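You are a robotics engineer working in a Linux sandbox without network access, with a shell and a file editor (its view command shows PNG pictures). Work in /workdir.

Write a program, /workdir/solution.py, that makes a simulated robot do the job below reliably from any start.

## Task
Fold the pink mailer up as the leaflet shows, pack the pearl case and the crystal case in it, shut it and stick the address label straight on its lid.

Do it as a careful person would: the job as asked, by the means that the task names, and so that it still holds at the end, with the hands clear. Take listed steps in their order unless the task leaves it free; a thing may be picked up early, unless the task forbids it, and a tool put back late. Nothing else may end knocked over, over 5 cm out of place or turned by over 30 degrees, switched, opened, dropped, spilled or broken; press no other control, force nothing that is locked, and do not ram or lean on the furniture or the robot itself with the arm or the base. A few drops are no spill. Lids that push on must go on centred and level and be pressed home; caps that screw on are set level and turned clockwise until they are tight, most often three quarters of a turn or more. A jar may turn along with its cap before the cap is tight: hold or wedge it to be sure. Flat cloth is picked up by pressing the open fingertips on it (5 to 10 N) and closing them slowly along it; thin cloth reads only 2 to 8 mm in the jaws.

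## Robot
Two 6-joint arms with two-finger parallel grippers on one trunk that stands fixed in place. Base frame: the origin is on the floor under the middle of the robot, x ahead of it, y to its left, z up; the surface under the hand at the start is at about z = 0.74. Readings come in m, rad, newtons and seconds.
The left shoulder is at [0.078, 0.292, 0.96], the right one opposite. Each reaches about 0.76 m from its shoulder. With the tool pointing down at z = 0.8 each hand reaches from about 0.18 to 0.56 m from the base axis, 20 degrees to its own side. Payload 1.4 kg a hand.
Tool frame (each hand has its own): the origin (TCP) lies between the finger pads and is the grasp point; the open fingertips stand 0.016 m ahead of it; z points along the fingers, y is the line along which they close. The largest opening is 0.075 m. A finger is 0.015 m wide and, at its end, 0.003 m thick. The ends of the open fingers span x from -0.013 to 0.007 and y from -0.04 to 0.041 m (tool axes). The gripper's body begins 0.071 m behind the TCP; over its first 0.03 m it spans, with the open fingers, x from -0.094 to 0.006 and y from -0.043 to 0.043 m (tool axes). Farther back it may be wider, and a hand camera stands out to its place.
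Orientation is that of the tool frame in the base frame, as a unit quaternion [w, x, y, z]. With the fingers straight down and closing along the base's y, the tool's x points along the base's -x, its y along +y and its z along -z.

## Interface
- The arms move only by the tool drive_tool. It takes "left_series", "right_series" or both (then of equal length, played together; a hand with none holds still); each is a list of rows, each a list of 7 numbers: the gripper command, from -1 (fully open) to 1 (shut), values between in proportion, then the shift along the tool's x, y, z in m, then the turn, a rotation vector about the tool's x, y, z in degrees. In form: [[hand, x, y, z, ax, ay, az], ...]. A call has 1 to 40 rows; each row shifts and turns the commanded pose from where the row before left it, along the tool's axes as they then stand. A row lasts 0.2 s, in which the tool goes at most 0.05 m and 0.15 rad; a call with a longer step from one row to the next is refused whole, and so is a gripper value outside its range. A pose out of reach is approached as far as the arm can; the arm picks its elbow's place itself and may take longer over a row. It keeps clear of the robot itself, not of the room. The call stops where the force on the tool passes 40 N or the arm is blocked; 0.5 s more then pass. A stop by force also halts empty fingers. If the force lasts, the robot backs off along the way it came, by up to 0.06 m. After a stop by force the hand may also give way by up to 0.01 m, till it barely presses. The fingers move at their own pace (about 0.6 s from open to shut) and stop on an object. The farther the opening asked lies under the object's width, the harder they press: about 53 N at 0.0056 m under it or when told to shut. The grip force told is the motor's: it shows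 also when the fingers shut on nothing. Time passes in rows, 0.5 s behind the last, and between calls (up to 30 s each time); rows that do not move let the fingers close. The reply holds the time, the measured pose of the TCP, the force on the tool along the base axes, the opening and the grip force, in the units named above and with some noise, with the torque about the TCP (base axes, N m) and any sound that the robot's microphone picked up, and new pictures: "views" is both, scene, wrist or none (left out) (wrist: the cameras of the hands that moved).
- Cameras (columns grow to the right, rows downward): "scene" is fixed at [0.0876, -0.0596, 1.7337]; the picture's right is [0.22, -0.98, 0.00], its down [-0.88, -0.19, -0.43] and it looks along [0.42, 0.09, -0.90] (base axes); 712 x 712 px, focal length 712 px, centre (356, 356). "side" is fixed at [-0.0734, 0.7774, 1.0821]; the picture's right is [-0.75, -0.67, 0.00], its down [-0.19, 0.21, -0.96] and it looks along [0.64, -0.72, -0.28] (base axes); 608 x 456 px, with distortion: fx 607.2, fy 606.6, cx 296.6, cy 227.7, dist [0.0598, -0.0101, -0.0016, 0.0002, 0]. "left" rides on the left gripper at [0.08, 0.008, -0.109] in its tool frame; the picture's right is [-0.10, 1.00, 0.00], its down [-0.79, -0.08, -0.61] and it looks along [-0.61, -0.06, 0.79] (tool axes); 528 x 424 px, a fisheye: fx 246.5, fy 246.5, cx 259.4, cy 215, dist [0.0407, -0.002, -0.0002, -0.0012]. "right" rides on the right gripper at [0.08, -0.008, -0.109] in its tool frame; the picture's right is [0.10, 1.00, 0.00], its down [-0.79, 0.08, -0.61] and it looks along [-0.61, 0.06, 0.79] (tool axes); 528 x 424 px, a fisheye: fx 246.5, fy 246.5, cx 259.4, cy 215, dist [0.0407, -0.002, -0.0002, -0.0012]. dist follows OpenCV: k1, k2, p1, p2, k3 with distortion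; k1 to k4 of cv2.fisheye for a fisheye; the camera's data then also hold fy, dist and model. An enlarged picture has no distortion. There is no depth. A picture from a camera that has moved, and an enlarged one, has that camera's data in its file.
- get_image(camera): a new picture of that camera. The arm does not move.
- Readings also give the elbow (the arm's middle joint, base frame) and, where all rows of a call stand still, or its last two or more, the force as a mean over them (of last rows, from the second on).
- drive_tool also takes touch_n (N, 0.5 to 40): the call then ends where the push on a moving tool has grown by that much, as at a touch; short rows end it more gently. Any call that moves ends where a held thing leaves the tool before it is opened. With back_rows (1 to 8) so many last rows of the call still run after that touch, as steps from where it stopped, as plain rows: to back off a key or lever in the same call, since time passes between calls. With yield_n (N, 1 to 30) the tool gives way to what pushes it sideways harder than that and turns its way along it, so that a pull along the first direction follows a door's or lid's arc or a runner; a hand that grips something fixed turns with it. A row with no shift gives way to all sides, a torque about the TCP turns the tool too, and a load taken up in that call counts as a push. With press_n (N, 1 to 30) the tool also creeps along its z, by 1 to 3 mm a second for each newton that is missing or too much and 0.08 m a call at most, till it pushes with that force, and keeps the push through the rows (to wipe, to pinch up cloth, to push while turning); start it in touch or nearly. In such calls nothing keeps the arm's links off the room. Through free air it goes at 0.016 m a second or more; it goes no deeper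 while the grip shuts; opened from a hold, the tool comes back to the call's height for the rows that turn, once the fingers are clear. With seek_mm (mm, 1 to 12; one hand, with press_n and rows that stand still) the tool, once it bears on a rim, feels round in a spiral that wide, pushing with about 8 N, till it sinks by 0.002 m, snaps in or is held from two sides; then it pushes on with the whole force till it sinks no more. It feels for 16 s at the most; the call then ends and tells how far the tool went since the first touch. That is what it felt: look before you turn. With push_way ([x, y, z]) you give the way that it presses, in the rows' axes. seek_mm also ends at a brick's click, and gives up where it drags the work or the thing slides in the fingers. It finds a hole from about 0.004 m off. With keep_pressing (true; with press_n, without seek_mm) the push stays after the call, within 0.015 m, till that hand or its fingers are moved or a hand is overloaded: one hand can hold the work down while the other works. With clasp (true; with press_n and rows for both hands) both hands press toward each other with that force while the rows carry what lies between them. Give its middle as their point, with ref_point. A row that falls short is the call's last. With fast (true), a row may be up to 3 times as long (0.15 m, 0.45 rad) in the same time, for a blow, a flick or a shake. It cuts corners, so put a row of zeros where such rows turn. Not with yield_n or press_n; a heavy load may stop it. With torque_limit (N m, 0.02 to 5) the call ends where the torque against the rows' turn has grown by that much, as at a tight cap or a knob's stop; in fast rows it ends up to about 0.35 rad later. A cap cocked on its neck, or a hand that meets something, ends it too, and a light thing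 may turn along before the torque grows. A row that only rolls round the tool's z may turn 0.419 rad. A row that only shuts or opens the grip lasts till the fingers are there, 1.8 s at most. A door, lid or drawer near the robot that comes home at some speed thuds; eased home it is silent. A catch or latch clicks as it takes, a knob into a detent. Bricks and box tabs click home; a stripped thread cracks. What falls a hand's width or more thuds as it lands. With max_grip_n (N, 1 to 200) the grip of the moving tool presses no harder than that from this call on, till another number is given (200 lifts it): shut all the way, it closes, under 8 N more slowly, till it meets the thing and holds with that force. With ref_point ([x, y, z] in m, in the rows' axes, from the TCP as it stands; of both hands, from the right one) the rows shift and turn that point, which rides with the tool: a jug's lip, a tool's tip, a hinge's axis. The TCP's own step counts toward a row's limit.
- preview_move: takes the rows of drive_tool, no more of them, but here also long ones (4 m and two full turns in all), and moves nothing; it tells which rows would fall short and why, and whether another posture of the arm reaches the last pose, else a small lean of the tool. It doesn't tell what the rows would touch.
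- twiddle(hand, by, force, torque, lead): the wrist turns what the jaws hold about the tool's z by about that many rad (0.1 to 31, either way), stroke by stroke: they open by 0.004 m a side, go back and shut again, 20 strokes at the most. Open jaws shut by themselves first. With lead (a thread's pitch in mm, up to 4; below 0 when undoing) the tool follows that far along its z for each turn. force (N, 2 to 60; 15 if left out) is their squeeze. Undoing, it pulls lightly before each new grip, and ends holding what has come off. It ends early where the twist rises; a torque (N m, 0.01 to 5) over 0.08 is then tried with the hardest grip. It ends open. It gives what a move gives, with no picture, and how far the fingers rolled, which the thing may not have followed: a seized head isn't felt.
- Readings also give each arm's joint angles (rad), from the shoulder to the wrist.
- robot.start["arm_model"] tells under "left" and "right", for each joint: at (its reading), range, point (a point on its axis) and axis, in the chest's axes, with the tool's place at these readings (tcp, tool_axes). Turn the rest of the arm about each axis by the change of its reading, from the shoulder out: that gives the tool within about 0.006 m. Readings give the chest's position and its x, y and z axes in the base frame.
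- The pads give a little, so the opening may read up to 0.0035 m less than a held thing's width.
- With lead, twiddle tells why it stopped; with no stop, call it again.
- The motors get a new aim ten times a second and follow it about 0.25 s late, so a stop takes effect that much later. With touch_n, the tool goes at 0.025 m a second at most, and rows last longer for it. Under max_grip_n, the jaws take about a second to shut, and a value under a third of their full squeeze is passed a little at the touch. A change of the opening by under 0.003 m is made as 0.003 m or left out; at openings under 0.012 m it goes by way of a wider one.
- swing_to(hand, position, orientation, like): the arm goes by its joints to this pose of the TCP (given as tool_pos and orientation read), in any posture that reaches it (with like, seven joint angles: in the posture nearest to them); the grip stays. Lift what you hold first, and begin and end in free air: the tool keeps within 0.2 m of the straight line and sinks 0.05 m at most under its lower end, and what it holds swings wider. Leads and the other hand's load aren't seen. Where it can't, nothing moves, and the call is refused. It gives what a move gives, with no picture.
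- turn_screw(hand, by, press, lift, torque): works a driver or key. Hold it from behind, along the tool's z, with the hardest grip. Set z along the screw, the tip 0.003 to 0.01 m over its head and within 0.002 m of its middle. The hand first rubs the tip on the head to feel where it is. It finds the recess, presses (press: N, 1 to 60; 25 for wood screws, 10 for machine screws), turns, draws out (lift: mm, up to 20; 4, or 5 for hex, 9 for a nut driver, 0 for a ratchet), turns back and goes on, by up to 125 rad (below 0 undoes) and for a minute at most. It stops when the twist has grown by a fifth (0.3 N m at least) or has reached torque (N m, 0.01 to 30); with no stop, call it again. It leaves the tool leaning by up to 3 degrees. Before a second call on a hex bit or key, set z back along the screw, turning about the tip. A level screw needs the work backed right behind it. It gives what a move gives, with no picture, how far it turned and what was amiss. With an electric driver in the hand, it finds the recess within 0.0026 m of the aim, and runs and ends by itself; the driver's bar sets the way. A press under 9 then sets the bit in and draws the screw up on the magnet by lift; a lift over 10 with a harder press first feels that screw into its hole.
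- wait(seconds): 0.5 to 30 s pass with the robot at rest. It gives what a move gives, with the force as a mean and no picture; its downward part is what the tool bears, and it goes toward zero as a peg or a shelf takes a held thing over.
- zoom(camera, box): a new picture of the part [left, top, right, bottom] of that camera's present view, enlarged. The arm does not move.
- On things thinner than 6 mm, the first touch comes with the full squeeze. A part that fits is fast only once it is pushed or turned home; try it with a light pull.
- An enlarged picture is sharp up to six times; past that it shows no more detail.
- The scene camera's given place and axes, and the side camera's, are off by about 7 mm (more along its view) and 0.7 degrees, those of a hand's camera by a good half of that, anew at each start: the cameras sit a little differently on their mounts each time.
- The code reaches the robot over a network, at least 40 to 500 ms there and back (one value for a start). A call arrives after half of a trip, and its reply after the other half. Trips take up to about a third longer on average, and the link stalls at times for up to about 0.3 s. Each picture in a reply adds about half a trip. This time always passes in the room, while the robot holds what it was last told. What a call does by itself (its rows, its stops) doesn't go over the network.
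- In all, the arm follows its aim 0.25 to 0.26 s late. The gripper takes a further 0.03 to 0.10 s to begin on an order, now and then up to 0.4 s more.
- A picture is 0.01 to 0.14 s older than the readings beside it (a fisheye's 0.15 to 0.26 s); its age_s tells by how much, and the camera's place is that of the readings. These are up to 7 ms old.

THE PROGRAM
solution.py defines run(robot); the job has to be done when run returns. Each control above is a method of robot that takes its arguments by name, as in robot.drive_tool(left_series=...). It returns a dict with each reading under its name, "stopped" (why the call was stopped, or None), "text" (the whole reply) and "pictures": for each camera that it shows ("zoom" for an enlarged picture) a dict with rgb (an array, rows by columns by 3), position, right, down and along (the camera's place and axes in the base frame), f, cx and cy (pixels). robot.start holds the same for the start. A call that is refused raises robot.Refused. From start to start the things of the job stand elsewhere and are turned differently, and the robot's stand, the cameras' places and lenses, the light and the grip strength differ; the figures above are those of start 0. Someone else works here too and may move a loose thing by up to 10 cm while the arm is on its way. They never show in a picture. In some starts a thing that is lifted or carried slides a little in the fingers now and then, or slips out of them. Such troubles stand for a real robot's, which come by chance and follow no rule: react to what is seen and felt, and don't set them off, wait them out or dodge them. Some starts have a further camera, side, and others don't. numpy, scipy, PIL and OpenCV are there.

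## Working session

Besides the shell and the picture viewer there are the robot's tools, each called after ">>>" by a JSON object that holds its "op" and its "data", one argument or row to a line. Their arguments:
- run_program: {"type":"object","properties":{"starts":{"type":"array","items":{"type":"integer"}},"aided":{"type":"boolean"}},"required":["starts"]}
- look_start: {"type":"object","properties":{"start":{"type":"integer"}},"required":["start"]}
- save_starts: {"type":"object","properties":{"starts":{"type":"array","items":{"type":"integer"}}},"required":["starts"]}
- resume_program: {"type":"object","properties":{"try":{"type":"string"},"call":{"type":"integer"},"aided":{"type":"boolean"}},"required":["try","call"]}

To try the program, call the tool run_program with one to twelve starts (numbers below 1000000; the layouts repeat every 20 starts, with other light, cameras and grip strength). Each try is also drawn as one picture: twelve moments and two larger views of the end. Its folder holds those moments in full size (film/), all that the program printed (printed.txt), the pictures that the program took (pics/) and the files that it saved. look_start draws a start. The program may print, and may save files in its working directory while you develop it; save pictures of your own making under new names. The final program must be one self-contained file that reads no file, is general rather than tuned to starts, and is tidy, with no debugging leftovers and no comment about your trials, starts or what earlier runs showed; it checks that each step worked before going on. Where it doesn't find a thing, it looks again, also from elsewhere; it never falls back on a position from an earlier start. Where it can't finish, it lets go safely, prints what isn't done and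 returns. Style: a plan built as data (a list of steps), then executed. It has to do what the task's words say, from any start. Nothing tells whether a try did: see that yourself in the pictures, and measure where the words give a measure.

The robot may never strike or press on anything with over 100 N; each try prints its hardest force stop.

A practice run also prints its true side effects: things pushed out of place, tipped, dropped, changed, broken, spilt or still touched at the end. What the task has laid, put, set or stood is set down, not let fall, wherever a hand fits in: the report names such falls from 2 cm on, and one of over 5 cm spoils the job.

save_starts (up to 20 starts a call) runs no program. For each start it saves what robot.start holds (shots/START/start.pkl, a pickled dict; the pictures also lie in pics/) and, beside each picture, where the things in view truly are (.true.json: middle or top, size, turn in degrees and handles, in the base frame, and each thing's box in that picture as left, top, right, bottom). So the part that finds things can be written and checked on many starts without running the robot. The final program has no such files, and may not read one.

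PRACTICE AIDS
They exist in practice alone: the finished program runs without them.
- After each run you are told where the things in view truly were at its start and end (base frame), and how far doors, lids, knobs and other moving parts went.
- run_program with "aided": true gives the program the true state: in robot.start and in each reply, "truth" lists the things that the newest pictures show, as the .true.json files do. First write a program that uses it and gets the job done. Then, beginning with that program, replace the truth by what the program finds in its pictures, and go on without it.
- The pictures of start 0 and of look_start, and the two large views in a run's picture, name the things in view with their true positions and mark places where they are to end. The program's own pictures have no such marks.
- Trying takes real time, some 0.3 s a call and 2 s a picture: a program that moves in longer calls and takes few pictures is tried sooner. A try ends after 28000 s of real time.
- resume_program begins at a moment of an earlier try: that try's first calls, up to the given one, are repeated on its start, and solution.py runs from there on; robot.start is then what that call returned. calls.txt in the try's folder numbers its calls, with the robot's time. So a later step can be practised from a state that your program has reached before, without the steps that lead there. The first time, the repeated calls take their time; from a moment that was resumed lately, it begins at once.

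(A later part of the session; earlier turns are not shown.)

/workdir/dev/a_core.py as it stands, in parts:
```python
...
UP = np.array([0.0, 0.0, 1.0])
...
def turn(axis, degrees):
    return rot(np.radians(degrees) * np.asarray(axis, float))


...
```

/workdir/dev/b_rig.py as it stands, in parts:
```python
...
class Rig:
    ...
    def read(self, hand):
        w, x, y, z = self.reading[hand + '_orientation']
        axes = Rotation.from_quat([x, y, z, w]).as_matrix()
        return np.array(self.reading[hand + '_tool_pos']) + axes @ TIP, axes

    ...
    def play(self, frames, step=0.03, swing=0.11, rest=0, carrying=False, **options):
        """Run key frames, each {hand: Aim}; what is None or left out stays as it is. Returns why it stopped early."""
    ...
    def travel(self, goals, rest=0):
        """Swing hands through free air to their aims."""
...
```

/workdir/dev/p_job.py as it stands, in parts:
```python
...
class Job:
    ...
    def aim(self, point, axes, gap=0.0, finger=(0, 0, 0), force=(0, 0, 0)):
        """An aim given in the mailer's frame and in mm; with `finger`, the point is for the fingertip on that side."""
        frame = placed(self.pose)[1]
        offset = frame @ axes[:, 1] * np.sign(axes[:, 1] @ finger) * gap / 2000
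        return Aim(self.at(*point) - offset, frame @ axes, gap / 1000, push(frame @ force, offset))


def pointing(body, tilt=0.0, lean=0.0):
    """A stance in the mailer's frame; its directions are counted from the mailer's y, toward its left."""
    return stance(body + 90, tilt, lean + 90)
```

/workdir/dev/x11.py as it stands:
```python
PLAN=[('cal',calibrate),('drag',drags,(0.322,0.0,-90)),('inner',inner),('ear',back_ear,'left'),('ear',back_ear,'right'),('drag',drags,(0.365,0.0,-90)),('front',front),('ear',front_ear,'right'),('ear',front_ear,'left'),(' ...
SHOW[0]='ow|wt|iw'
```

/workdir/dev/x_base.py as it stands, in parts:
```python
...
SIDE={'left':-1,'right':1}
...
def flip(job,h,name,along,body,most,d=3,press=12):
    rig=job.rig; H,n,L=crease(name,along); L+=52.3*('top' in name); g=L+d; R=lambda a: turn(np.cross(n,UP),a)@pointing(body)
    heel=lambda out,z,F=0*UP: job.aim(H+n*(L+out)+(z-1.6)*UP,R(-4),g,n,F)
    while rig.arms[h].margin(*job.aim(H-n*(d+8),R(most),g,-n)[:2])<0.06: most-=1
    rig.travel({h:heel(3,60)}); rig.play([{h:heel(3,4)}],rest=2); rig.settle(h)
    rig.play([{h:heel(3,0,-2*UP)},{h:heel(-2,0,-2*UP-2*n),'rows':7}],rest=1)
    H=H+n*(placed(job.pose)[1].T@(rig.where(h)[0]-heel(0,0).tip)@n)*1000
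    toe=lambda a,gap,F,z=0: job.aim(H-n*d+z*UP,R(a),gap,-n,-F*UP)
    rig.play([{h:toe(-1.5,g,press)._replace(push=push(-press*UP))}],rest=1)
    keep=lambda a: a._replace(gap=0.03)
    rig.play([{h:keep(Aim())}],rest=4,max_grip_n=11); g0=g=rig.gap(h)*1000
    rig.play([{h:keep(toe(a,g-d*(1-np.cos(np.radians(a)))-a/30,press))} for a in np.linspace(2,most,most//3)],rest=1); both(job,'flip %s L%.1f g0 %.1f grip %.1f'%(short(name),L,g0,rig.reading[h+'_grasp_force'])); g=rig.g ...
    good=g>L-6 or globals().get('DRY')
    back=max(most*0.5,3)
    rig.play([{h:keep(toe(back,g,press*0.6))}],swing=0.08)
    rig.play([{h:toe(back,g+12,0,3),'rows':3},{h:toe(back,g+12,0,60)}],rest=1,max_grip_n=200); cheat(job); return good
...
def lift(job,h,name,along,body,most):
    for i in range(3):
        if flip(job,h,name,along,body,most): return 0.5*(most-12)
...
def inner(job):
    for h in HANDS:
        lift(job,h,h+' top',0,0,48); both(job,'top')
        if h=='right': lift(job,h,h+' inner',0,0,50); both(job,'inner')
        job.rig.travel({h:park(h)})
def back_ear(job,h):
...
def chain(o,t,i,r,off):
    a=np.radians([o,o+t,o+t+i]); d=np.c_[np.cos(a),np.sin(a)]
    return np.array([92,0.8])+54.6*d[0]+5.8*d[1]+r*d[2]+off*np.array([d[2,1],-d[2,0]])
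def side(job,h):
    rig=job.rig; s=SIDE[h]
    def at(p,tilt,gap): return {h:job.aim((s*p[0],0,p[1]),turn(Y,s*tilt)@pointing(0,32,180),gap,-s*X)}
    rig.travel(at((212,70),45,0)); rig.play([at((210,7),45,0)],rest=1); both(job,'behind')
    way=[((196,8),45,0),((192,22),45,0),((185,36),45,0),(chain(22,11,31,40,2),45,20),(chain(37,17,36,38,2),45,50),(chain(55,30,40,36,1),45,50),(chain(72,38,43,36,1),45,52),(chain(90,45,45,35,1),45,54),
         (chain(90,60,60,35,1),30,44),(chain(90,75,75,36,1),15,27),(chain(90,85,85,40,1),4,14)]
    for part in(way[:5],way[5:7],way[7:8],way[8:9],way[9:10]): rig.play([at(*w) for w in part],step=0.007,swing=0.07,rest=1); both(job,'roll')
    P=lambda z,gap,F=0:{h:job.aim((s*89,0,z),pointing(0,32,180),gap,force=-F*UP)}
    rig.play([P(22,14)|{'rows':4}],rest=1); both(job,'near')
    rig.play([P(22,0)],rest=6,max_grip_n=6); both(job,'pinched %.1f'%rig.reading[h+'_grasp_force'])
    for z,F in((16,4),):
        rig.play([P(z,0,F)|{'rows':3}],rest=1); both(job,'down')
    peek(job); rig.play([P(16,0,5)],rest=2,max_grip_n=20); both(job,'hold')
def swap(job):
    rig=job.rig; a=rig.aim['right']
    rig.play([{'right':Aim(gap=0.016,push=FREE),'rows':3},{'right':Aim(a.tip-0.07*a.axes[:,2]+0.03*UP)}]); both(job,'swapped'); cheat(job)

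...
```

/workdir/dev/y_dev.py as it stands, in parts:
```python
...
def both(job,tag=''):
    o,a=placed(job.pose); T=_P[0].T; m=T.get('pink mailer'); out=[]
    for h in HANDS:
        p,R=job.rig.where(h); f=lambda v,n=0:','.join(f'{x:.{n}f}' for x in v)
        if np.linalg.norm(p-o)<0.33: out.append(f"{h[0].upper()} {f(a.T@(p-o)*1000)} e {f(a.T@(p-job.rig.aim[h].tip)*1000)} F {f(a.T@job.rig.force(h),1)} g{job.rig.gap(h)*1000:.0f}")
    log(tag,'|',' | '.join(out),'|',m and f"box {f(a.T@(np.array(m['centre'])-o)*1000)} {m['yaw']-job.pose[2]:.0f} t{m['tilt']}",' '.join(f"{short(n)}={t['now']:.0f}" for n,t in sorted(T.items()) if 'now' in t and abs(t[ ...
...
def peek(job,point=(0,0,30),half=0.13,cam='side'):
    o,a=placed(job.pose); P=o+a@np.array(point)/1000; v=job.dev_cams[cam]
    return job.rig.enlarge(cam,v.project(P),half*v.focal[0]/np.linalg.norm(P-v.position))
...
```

```bash
cd /workdir/dev; W=200 ./lg | grep -v ' T end' | sed 's/ F [^ ]*//g'
```

```text
/workdir/runs/039_start15
[58] === step 2 inner
[68] flip lt L58.1 g0 59.3 grip 6.9 | L -159,1,19 e -2,1,-4 g49 | box 7,1,1 0 t0 liw=49 lwt=3
[79] flip lt L58.1 g0 31.2 grip 0.1 | L -149,2,11 e -3,2,-1 g30 | box -0,-3,1 -1 t0 liw=100 lwt=12
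[88] flip lt L58.1 g0 30.9 grip 0.1 | L -151,-1,11 e -3,-1,-1 g29 | box -5,-2,1 0 t0 liw=106 lwt=9
[90] top | L -156,0,67 e 2,-1,-3 g42 | box 0,0,1 0 t0 liw=56
[99] flip rt L58.1 g0 59.8 grip 9.2 | R 164,-2,20 e 3,-2,-3 g48 | box -2,0,1 0 t0 riw=51 rwt=2
[110] flip rt L58.1 g0 31.5 grip 0.0 | R 147,2,12 e 2,2,-0 g30 | box -2,-2,1 1 t0 riw=100 rwt=11
[121] flip rt L58.1 g0 29.4 grip 0.2 | R 148,2,11 e 3,2,-0 g28 | box 6,-1,1 0 t0 riw=110 rwt=9
[123] top | R 159,2,70 e 2,-0,0 g41 | box 0,0,1 0 t0 riw=58
[132] flip ri L52.3 g0 31.7 grip 0.0 | R 150,2,11 e 0,2,-1 g29 | box 3,-0,1 0 t0 riw=107 rwt=8
[143] flip ri L52.3 g0 29.6 grip 0.2 | R 151,1,11 e 0,1,-0 g29 | box 3,-1,1 0 t0 riw=107 rwt=8
[154] flip ri L52.3 g0 31.2 grip 0.0 | R 150,2,12 e 1,2,-0 g30 | box 3,-0,1 0 t0 riw=106 rwt=7
[156] inner | R 164,4,72 e 2,1,1 g42 | box 0,0,1 0 t0 riw=60
[157] === step 3 ear
[164] flip lbe L47.6 g0 49.9 grip 12.9 | L -103,74,12 e -2,2,-3 g44 | box 5,0,1 0 t0 liw=55
[171] swept lbe | L -57,73,14 e -1,-1,0 g0 | R 46,-24,-1 e 1,-4,-3 g0 | box 0,0,1 0 t0 
[173] rest | L -99,74,91 e 1,0,-1 g0 | R 46,-24,-1 e 1,-4,-3 g0 | box 0,0,1 0 t0 liw=55 riw=60
[176] === step 4 ear
[185] flip rbe L47.6 g0 49.1 grip 0.0 | R 95,73,10 e -3,1,-5 g32 | box -7,-0,1 0 t0 riw=60
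[196] flip rbe L47.6 g0 49.7 grip 12.6 | R 100,72,11 e 1,-0,-3 g44 | box -7,-1,1 0 t0 riw=60
[203] swept rbe | L -47,-21,-0 e -2,-1,-2 g0 | R 56,74,12 e -0,-0,-2 g0 | box 0,0,1 0 t0 
[205] rest | L -47,-21,-0 e -2,-1,-2 g0 | R 99,74,90 e -0,-0,-2 g0 | box 0,0,1 0 t0 liw=55 riw=60
[208] === step 5 drag
[212] up | L -123,-1,75 e -1,-1,0 g0 | R 121,-2,72 e -1,-2,-3 g0 | box -5,-23,1 4 t0 liw=55 riw=59
[216] up | L -123,-1,75 e -1,-1,-0 g0 | R 121,-1,73 e -1,-1,-2 g0 | box -2,-17,1 5 t0 liw=55 riw=59
[220] up | L -123,-1,76 e -1,-1,1 g0 | R 121,-1,72 e -1,-1,-3 g0 | box -2,-17,1 5 t0 liw=55 riw=59
[221] === step 6 front
[230] flip f L53.9 g0 55.9 grip 0.1 | L -56,-60,9 e 4,5,-7 g31 | box 1,7,1 0 t0 liw=55
[237] swept f | L -60,-16,26 e -0,3,0 g0 | R 49,10,-2 e -1,-2,-3 g0 | box -2,3,1 -2 t0 riw=59
[239] rest | L -62,-74,95 e -2,-1,-2 g0 | R 49,10,-1 e -1,-2,-3 g0 | box -2,3,1 -2 t0 riw=59
[242] === step 7 ear
[249] swept | L -49,-60,21 e -7,-6,-4 g0 | R 75,-44,22 e -0,-0,-1 g23 | box 0,0,1 0 t0 liw=55 riw=59
[250] pressed | L -49,-60,21 e -7,-6,-4 g0 | R 66,-51,21 e -1,-1,-2 g12 | box 0,0,1 0 t0 liw=55 riw=59
[252] rest | L -50,-60,21 e -8,-6,-4 g0 | R 101,-46,69 e -1,-0,-4 g44 | box 0,0,1 0 t0 liw=55 riw=59
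[255] === step 8 ear
[262] swept | L -76,-44,24 e -1,-0,1 g23 | R 48,-61,19 e 6,-6,-6 g0 | box 0,0,1 0 t0 liw=55 riw=59
[263] pressed | L -68,-50,24 e -1,-0,1 g12 | R 48,-61,19 e 6,-6,-6 g0 | box 0,0,1 0 t0 liw=55 riw=59
[265] rest | L -101,-48,72 e -0,-1,-1 g44 | R 48,-61,19 e 6,-6,-6 g0 | box 0,0,1 0 t0 liw=55 riw=59
[268] === step 9 back
[278] gripped | L -49,-60,21 e -7,-6,-4 g0 | R 89,73,22 e -1,0,0 g2 | box 0,1,2 0 t0 riw=59
[279] up | L -49,-60,21 e -7,-6,-4 g0 | R 90,43,27 e 1,-1,-2 g2 | box 0,1,1 0 t0 riw=59
[282] open | L -49,-60,21 e -7,-6,-4 g0 | R 89,59,30 e -0,-0,0 g20 | box -0,-2,1 0 t0 riw=59
[286] gripped | L -49,-58,21 e -7,-6,-4 g0 | R 90,60,29 e 0,1,-0 g2 | box 0,0,1 0 t0 riw=59
[287] held | L -49,-58,21 e -7,-6,-4 g0 | R 90,31,19 e 1,0,-2 g2 | box 0,2,1 1 t0 riw=59
[289] alone | R 90,32,19 e 1,1,-2 g2 | box 0,2,1 1 t0 riw=59
[290] === step 10 side
[292] behind | L -211,-2,9 e -1,-2,2 g0 | R 91,28,19 e 1,1,-2 g2 | box 0,0,1 0 t0 liw=55 riw=59
[293] roll | L -159,-0,59 e -1,-0,1 g50 | R 91,28,19 e 1,1,-2 g2 | box 0,0,1 0 t0 liw=57 riw=59
[294] roll | L -95,-1,56 e -2,-1,-1 g53 | R 91,28,19 e 1,1,-2 g2 | box 0,0,1 0 t0 liw=131 low=5 lwt=9 riw=59
[295] roll | L -71,0,44 e 1,0,3 g53 | R 91,28,19 e 1,1,-2 g2 | box 0,0,1 0 t0 liw=137 lwt=7 riw=59
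[296] roll | L -72,2,34 e 3,2,4 g44 | R 91,28,19 e 1,1,-2 g2 | box 0,0,1 0 t0 liw=132 lwt=5 riw=59
[297] roll | L -80,0,24 e 1,0,2 g27 | R 91,28,19 e 1,1,-2 g2 | box 0,0,1 0 t0 liw=73 riw=59
[298] near | L -88,-0,23 e 1,-0,1 g15 | R 91,28,19 e 1,1,-2 g2 | box 0,0,1 0 t0 liw=73 riw=59
[299] pinched 6.7 | L -89,0,23 e 0,0,1 g2 | R 91,28,19 e 1,1,-2 g2 | box 0,0,1 0 t0 liw=73 riw=59
[300] down | L -89,0,17 e 0,0,1 g2 | R 91,29,19 e 1,1,-2 g2 | box 0,1,1 0 t0 liw=73 riw=59
[302] hold | L -89,1,17 e -0,1,1 g2 | R 91,29,19 e 1,1,-2 g2 | box 0,1,1 0 t0 liw=73 riw=59
[302] === step 11 swap
[303] swapped | L -90,0,17 e -1,0,1 g2 | R 91,-27,92 e 2,0,-2 g16 | box 0,1,1 0 t0 liw=73
[303] === step 12 side
[305] behind | L -90,-1,16 e -1,0,0 g2 | R 209,-1,5 e -1,-1,-2 g0 | box 0,0,1 0 t0 liw=73 riw=59
[306] roll | L -90,-1,16 e -1,0,0 g2 | R 158,0,57 e -1,0,-2 g50 | box 0,0,1 0 t0 liw=73 riw=60
[307] roll | L -90,-1,16 e -1,0,0 g2 | R 95,0,55 e 1,0,-2 g53 | box 0,0,1 0 t0 liw=73 riw=134 row=5 rwt=9
[308] roll | L -90,-1,16 e -1,0,0 g2 | R 70,-1,41 e -2,-1,0 g53 | box 0,0,1 0 t0 liw=73 riw=141 rwt=7
[309] roll | L -90,-1,16 e -1,0,0 g2 | R 72,2,31 e -3,2,1 g44 | box 0,0,1 0 t0 liw=73 riw=134 rwt=5
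[310] roll | L -90,-1,16 e -1,0,0 g2 | R 79,-1,21 e -1,-1,-2 g27 | box -0,-1,1 0 t0 liw=73 riw=76
[311] near | L -90,-1,16 e -1,0,0 g2 | R 88,-0,20 e -1,-0,-2 g14 | box -0,-1,1 0 t0 liw=73 riw=76
[312] pinched 27.2 | L -90,-1,16 e -1,-0,-0 g2 | R 88,-1,20 e -1,-1,-2 g2 | box -0,-1,1 0 t0 liw=73 riw=76
[313] down | L -90,-1,15 e -1,-0,-1 g2 | R 90,-1,17 e 1,-1,1 g2 | box 0,0,1 0 t0 liw=73 riw=76
[315] hold | L -90,-1,15 e -1,-0,-1 g2 | R 90,-1,17 e 1,-1,1 g2 | box 0,0,1 0 t0 liw=73 riw=76
[315] === step 13 free
[316] open | L -89,-1,18 e 0,0,2 g40 | R 90,-1,17 e 1,-1,1 g2 | box 0,0,1 0 t0 liw=73 riw=76
[317] open | L -89,-1,18 e 0,0,2 g40 | R 89,0,16 e -0,0,0 g40 | box -1,-3,1 1 t0 liw=73 riw=75
```

```bash
cd /workdir/dev
python3 - <<'E'
s=open('x_base.py').read()
s=s.replace("""        lift(job,h,h+' top',0,0,48); both(job,'top')
        if h=='right': lift(job,h,h+' inner',0,0,50); both(job,'inner')
""","""        lift(job,h,h+' inner',0,0,50)
""").replace(" L+=52.3*('top' in name);","")
a=s.index("def side(job,h)"); b=s.index("def swap")
s=s[:a]+'''def side(job,h):
    rig=job.rig; s=SIDE[h]
    def at(p,tilt,gap,F=0): return {h:job.aim((s*p[0],0,p[1]),turn(Y,s*tilt)@pointing(0,np.interp(tilt,[45,62],[32,20]),180),gap,-s*X,-F*UP)}
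    def go(tag,*ws,rest=1,**k): rig.play([at(*w) for w in ws],step=0.007,swing=0.07,rest=rest,**k); both(job,tag)
    rig.travel(at((212,70),45,0)); go('behind',((210,7),45,0))
    go('up',((196,8),45,0),((192,22),45,0),((185,36),45,0),(chain(22,11,31,40,2),45,20),(chain(37,17,36,38,2),45,50),(chain(55,30,40,36,1),45,50),((76,77),45,52))
    go('over',((70,68),55,44),((77,59),62,36))
    go('touch',((76,54),62,39,3)); go('press',((74,51),62,46,8),rest=2); go('press',((72,49),62,50,13),rest=2); peek(job)
    rig.robot.wait(seconds=7); both(job,'held')
    go('off',((72,52),62,47,0)); go('down',((66,46),45,40),((64,38),28,34)); go('down',((70,30),14,24)); go('down',((78,28),4,15))
    for z,g in((26,9),(21,6),(16,6),(11,6)): go('slide',((89-g/2,z),0,g,0),rest=3,max_grip_n=6)
    peek(job); rig.play([at((89,12),0,0,4)],rest=2,max_grip_n=15); both(job,'hold')
'''+s[b:]
open('x_base.py','w').write(s)
E
./bld -r 037 10 x_base.py x11.py; ./dry
```

```text
resume: try 037_start15 call 204
built 54927
dry ok
```

```bash
cd /workdir/dev && ls && cat x11.py && wc -l *.py
```

```text
a_core.py
an1.py
an10.py
an2.py
an3.py
an4.py
an5.py
an6.py
an7.py
an8.py
an9.py
b_rig.py
bld
c_flat.py
cal.pkl
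clr.py
d_cal.py
dry
e1.py
e2.py
e3.py
e4.py
e_card.py
lg
lib0.py
mk
mont
off.py
p_job.py
rect.py
s15.pkl
t_beam.py
t_find.py
t_fr.py
t_kin.py
t_lay.py
t_lean.py
t_r2.py
t_reach.py
t_tip.py
vis0.py
x1.py
x10.py
x11.py
x2.py
x3.py
x4.py
x5.py
x6.py
x7.py
x8.py
x9.py
x_base.py
x_lib.py.txt
y_dev.py
PLAN=[('cal',calibrate),('drag',drags,(0.322,0.0,-90)),('inner',inner),('ear',back_ear,'left'),('ear',back_ear,'right'),('drag',drags,(0.365,0.0,-90)),('front',front),('ear',front_ear,'right'),('ear',front_ear,'left'),('back',back),('side',side,'left'),('swap',swap),('side',side,'right'),('free',free)]
SHOW[0]='ow|wt|iw'
   225 a_core.py
    44 an1.py
    11 an10.py
    26 an2.py
    28 an3.py
    16 an4.py
    45 an5.py
    66 an6.py
     5 an7.py
    26 an8.py
    22 an9.py
   152 b_rig.py
   130 c_flat.py
    47 clr.py
   131 d_cal.py
    22 e1.py
    15 e2.py
    38 e3.py
    13 e4.py
    46 e_card.py
    92 lib0.py
     7 off.py
    27 p_job.py
    19 rect.py
    15 t_beam.py
     6 t_find.py
    15 t_fr.py
     9 t_kin.py
    18 t_lay.py
    12 t_lean.py
     9 t_r2.py
     4 t_reach.py
     8 t_tip.py
    84 vis0.py
    15 x1.py
    82 x10.py
     2 x11.py
    27 x2.py
    29 x3.py
    36 x4.py
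    16 x5.py
    22 x6.py
    36 x7.py
    48 x8.py
    69 x9.py
   110 x_base.py
    66 y_dev.py
  1991 total
```

```bash
cd /workdir/dev && cat x_base.py
```

```text
X,Y=np.eye(3)[:2]
def ang(n): return _P[0].T[n]['now'] if n in _P[0].T else np.nan
OTHER={'left':'right','right':'left'}
SIDE={'left':-1,'right':1}
def crease(name,along):
    _,p,w,o=PANELS[name]; n=np.array([*w,0.]); e=np.abs(np.cross(n,UP)); p=np.array([*p,0.])
    return p+e*along+1.6*UP,n,((np.array(o)-p[:2])@n[:2]).max()
def flip(job,h,name,along,body,most,d=3,press=12):
    rig=job.rig; H,n,L=crease(name,along); g=L+d; R=lambda a: turn(np.cross(n,UP),a)@pointing(body)
    heel=lambda out,z,F=0*UP: job.aim(H+n*(L+out)+(z-1.6)*UP,R(-4),g,n,F)
    while rig.arms[h].margin(*job.aim(H-n*(d+8),R(most),g,-n)[:2])<0.06: most-=1
    rig.travel({h:heel(3,60)}); rig.play([{h:heel(3,4)}],rest=2); rig.settle(h)
    rig.play([{h:heel(3,0,-2*UP)},{h:heel(-2,0,-2*UP-2*n),'rows':7}],rest=1)
    H=H+n*(placed(job.pose)[1].T@(rig.where(h)[0]-heel(0,0).tip)@n)*1000
    toe=lambda a,gap,F,z=0: job.aim(H-n*d+z*UP,R(a),gap,-n,-F*UP)
    rig.play([{h:toe(-1.5,g,press)._replace(push=push(-press*UP))}],rest=1)
    keep=lambda a: a._replace(gap=0.03)
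    rig.play([{h:keep(Aim())}],rest=4,max_grip_n=11); g0=g=rig.gap(h)*1000
    rig.play([{h:keep(toe(a,g-d*(1-np.cos(np.radians(a)))-a/30,press))} for a in np.linspace(2,most,most//3)],rest=1); both(job,'flip %s L%.1f g0 %.1f grip %.1f'%(short(name),L,g0,rig.reading[h+'_grasp_force'])); g=rig.gap(h)*1000
    good=g>L-6 or globals().get('DRY')
    back=max(most*0.5,3)
    rig.play([{h:keep(toe(back,g,press*0.6))}],swing=0.08)
    rig.play([{h:toe(back,g+12,0,3),'rows':3},{h:toe(back,g+12,0,60)}],rest=1,max_grip_n=200); cheat(job); return good
def pin(job,h,point,R,force=14):
    job.rig.travel({h:job.aim((*point,85),R)}); job.rig.play([{h:job.aim((*point,6),R)},{h:job.aim((*point,1.6),R),'rows':2},{h:job.aim((*point,1.6),R,force=-force*UP)}],rest=1)
def unpin(job,h):
    a=job.rig.aim[h]; job.rig.play([{h:Aim(push=FREE)},{h:Aim(a.tip+0.09*UP)}]); job.rig.travel({h:park(h)})
def drag(job,goal):
    rig=job.rig; P={'left':(-122,0),'right':(122,0)}; start=job.pose; goal=np.array(goal)
    p0={h:job.at(*P[h]) for h in HANDS}; job.pose=goal; way={h:placed(goal)[1].T@unit(job.at(*P[h])-p0[h]) for h in HANDS}; job.pose=start
    A=lambda z,N=0,mu=0:{h:job.aim((*P[h],z),pointing(0,10,180),force=N*(mu*way[h]-UP)) for h in HANDS}
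    rig.travel(A(75)); rig.play([A(6),A(1.6)|{'rows':2},A(1.6,3)],rest=1); fr=[A(1.6,3,1)]
    for t in np.linspace(0,1,9)[1:]: job.pose=start+t*(goal-start); fr.append(A(1.6,3,1))
    rig.play(fr,step=0.008,rest=2); rig.play([A(1.6,2),A(1.6),A(75)]); both(job,'up'); cheat(job)
def drags(job,goal):
    goal=np.array(goal)
    for i in range(3):
        if np.linalg.norm(job.pose[:2]-goal[:2])<0.008 or (i and globals().get('DRY')): break
        drag(job,goal)
    job.rig.travel({h:park(h) for h in HANDS})
def lift(job,h,name,along,body,most):
    for i in range(3):
        if flip(job,h,name,along,body,most): return 0.5*(most-12)
def sweep(job,h,name,along,body,lean,first,last,pinned,hold=7):
    rig=job.rig; H,n,L=crease(name,along); H=H-0.8*UP; R=turn(np.cross(n,UP),-lean)@pointing(body); face=101-lean
    way=lambda a: n*np.cos(np.radians(a))+UP*np.sin(np.radians(a))
    def at(a,off=0,F=0,z=0):
        edge=H+L*way(a); b=max(a,face); depth=min(12,edge[2]-3) if a<90 else 12
        return job.aim(edge-depth*way(b)-(2.5+off)*way(b+90)+z*UP,R,0,force=F*way(b+90))
    rig.travel({h:at(first,9,0,50)}); pin(job,OTHER[h],*pinned); rig.play([{h:at(first,9)}],rest=1)
    F=1.2 if 'ear' in name else 2.5
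    rig.play([{h:at(first,0,F),'rows':3}]+[{h:at(a,0,F)} for a in np.arange(first+5,last+.1,5)]+[{h:at(last,0,F)}],rest=2); both(job,'swept '+short(name))
    rig.robot.wait(seconds=hold); rest=0.65*(last-12)
    rig.play([{h:at(a,2)} for a in np.linspace(last,rest-5,7)]+[{h:at(rest-5,8)},{h:at(rest-5,10,0,55)}],rest=1); both(job,'rest'); unpin(job,OTHER[h]); cheat(job)
def inner(job):
    for h in HANDS:
        lift(job,h,h+' inner',0,0,50)
        job.rig.travel({h:park(h)})
def back_ear(job,h):
    s=SIDE[h]; a=lift(job,h,h+' back ear',72,0,33); sweep(job,h,h+' back ear',74,0,25,a,163,((-s*45,-20),pointing(0,15,s*90))); job.rig.travel({h:park(h)})
def front(job):
    flip(job,'left','front',-60,-90,32); a=9; sweep(job,'left','front',-60,-90,12,a,146,((50,12),pointing(0,20,-90))); job.rig.travel({'left':park('left')})

def hold_front(job,h):
    rig=job.rig; s=SIDE[h]; R=turn(X,4)@pointing(s*90,32,-s*90); G=lambda gap,z,F=0:{h:job.aim((s*42,-54.3-z*.07,25+z),R,gap,force=-F*UP)}
    rig.travel(G(32,55)); rig.play([G(32,0)],rest=1); rig.play([G(0,0)],rest=2,max_grip_n=30); rig.play([G(0,0,4)])
def let_go(job,h,gap=0.024,up=0.07):
    a=job.rig.aim[h]; job.rig.play([{h:Aim(push=FREE)},{h:Aim(gap=gap),'rows':3},{h:Aim(a.tip+up*UP)}]); job.rig.travel({h:park(h)})
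def front_ear(job,h):
    rig=job.rig; s=SIDE[h]; R=pointing(s*90,38,-s*90); r=30
    def at(a,off=0,F=0,z=0,wide=None):
        c,n=np.cos(np.radians(a)),np.sin(np.radians(a)); normal=np.array([-s*n,c,0])
        p=np.array([s*(89.4+r*c+6),-54+r*n-4*np.clip(c*3,0,1),23+z])-normal*(1+off)
        gap=wide or min(60,p[1]+55.5+np.interp(a,[90,135],[14,0])) if a>60 else 45
        return job.aim(p,R,gap,Y,F*normal)
    rig.travel({h:at(0,10,0,55)}); hold_front(job,OTHER[h]); rig.play([{h:at(0,10)}],rest=1)
    rig.play([{h:at(a,0,np.interp(a,[0,110,135],[.4,1,0]))} for a in range(0,136,9)],rest=1); both(job,'swept')
    rig.play([{h:at(150),'rows':2},{h:at(163)._replace(gap=0.012),'rows':2}],rest=2); both(job,'pressed'); rig.robot.wait(seconds=7)
    rig.play([{h:at(a,1),'rows':2} for a in(150,130,110,95)]+[{h:at(92,6)},{h:at(92,6,0,50)}],rest=1); both(job,'rest'); let_go(job,OTHER[h]); rig.travel({h:park(h)}); cheat(job)
def ear_hold(job,wall,lean,gap,F=0,z=0,r=21,y=73):
    return job.aim(on_panel('right back ear',np.array([89.4+r,y,0.8]),{'back':wall,'right back ear':90})+z*UP,pointing(0,lean,180),gap,force=-F*UP)
def back(job):
    rig=job.rig; h='right'; G=lambda *a,**k:{h:ear_hold(job,*a,**k)}
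    hold_front(job,'left'); cheat(job); rig.travel(G(0,-8,26,z=50)); rig.play([G(0,-8,26)],rest=1); rig.settle(h); rig.play([G(0,-8,0)],rest=3,max_grip_n=200); both(job,'gripped')
    rig.play([G(a,a-8,0,3) for a in range(0,61,5)],rest=2); both(job,'up'); rig.robot.wait(seconds=7)
    rig.play([G(a,a-8,0,1) for a in range(60,31,-7)],rest=1); rig.play([G(32,24,20)],rest=2); both(job,'open'); cheat(job)
    rig.play([G(31,-8,20)],rest=1); rig.settle(h); rig.play([G(31,-8,0)],rest=3); both(job,'gripped')
    rig.play([G(a,a-39,0,3) for a in range(31,92,5)]+[G(91,52,0,6)],rest=2); both(job,'held'); let_go(job,'left'); both(job,'alone'); cheat(job); peek(job)
def chain(o,t,i,r,off):
    a=np.radians([o,o+t,o+t+i]); d=np.c_[np.cos(a),np.sin(a)]
    return np.array([92,0.8])+54.6*d[0]+5.8*d[1]+r*d[2]+off*np.array([d[2,1],-d[2,0]])
def side(job,h):
    rig=job.rig; s=SIDE[h]
    def at(p,tilt,gap,F=0): return {h:job.aim((s*p[0],0,p[1]),turn(Y,s*tilt)@pointing(0,np.interp(tilt,[45,62],[32,20]),180),gap,-s*X,-F*UP)}
    def go(tag,*ws,rest=1,**k): rig.play([at(*w) for w in ws],step=0.007,swing=0.07,rest=rest,**k); both(job,tag)
    rig.travel(at((212,70),45,0)); go('behind',((210,7),45,0))
    go('up',((196,8),45,0),((192,22),45,0),((185,36),45,0),(chain(22,11,31,40,2),45,20),(chain(37,17,36,38,2),45,50),(chain(55,30,40,36,1),45,50),((76,77),45,52))
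    go('over',((70,68),55,44),((77,59),62,36))
    go('touch',((76,54),62,39,3)); go('press',((74,51),62,46,8),rest=2); go('press',((72,49),62,50,13),rest=2); peek(job)
    rig.robot.wait(seconds=7); both(job,'held')
    go('off',((72,52),62,47,0)); go('down',((66,46),45,40),((64,38),28,34)); go('down',((70,30),14,24)); go('down',((78,28),4,15))
    for z,g in((26,9),(21,6),(16,6),(11,6)): go('slide',((89-g/2,z),0,g,0),rest=3,max_grip_n=6)
    peek(job); rig.play([at((89,12),0,0,4)],rest=2,max_grip_n=15); both(job,'hold')
def swap(job):
    rig=job.rig; a=rig.aim['right']
    rig.play([{'right':Aim(gap=0.016,push=FREE),'rows':3},{'right':Aim(a.tip-0.07*a.axes[:,2]+0.03*UP)}]); both(job,'swapped'); cheat(job)

def free(job):
    for h in HANDS:
        a=job.rig.aim[h]; job.rig.play([{h:Aim(push=FREE)},{h:Aim(gap=0.04),'rows':3}],rest=2); both(job,'open')
```

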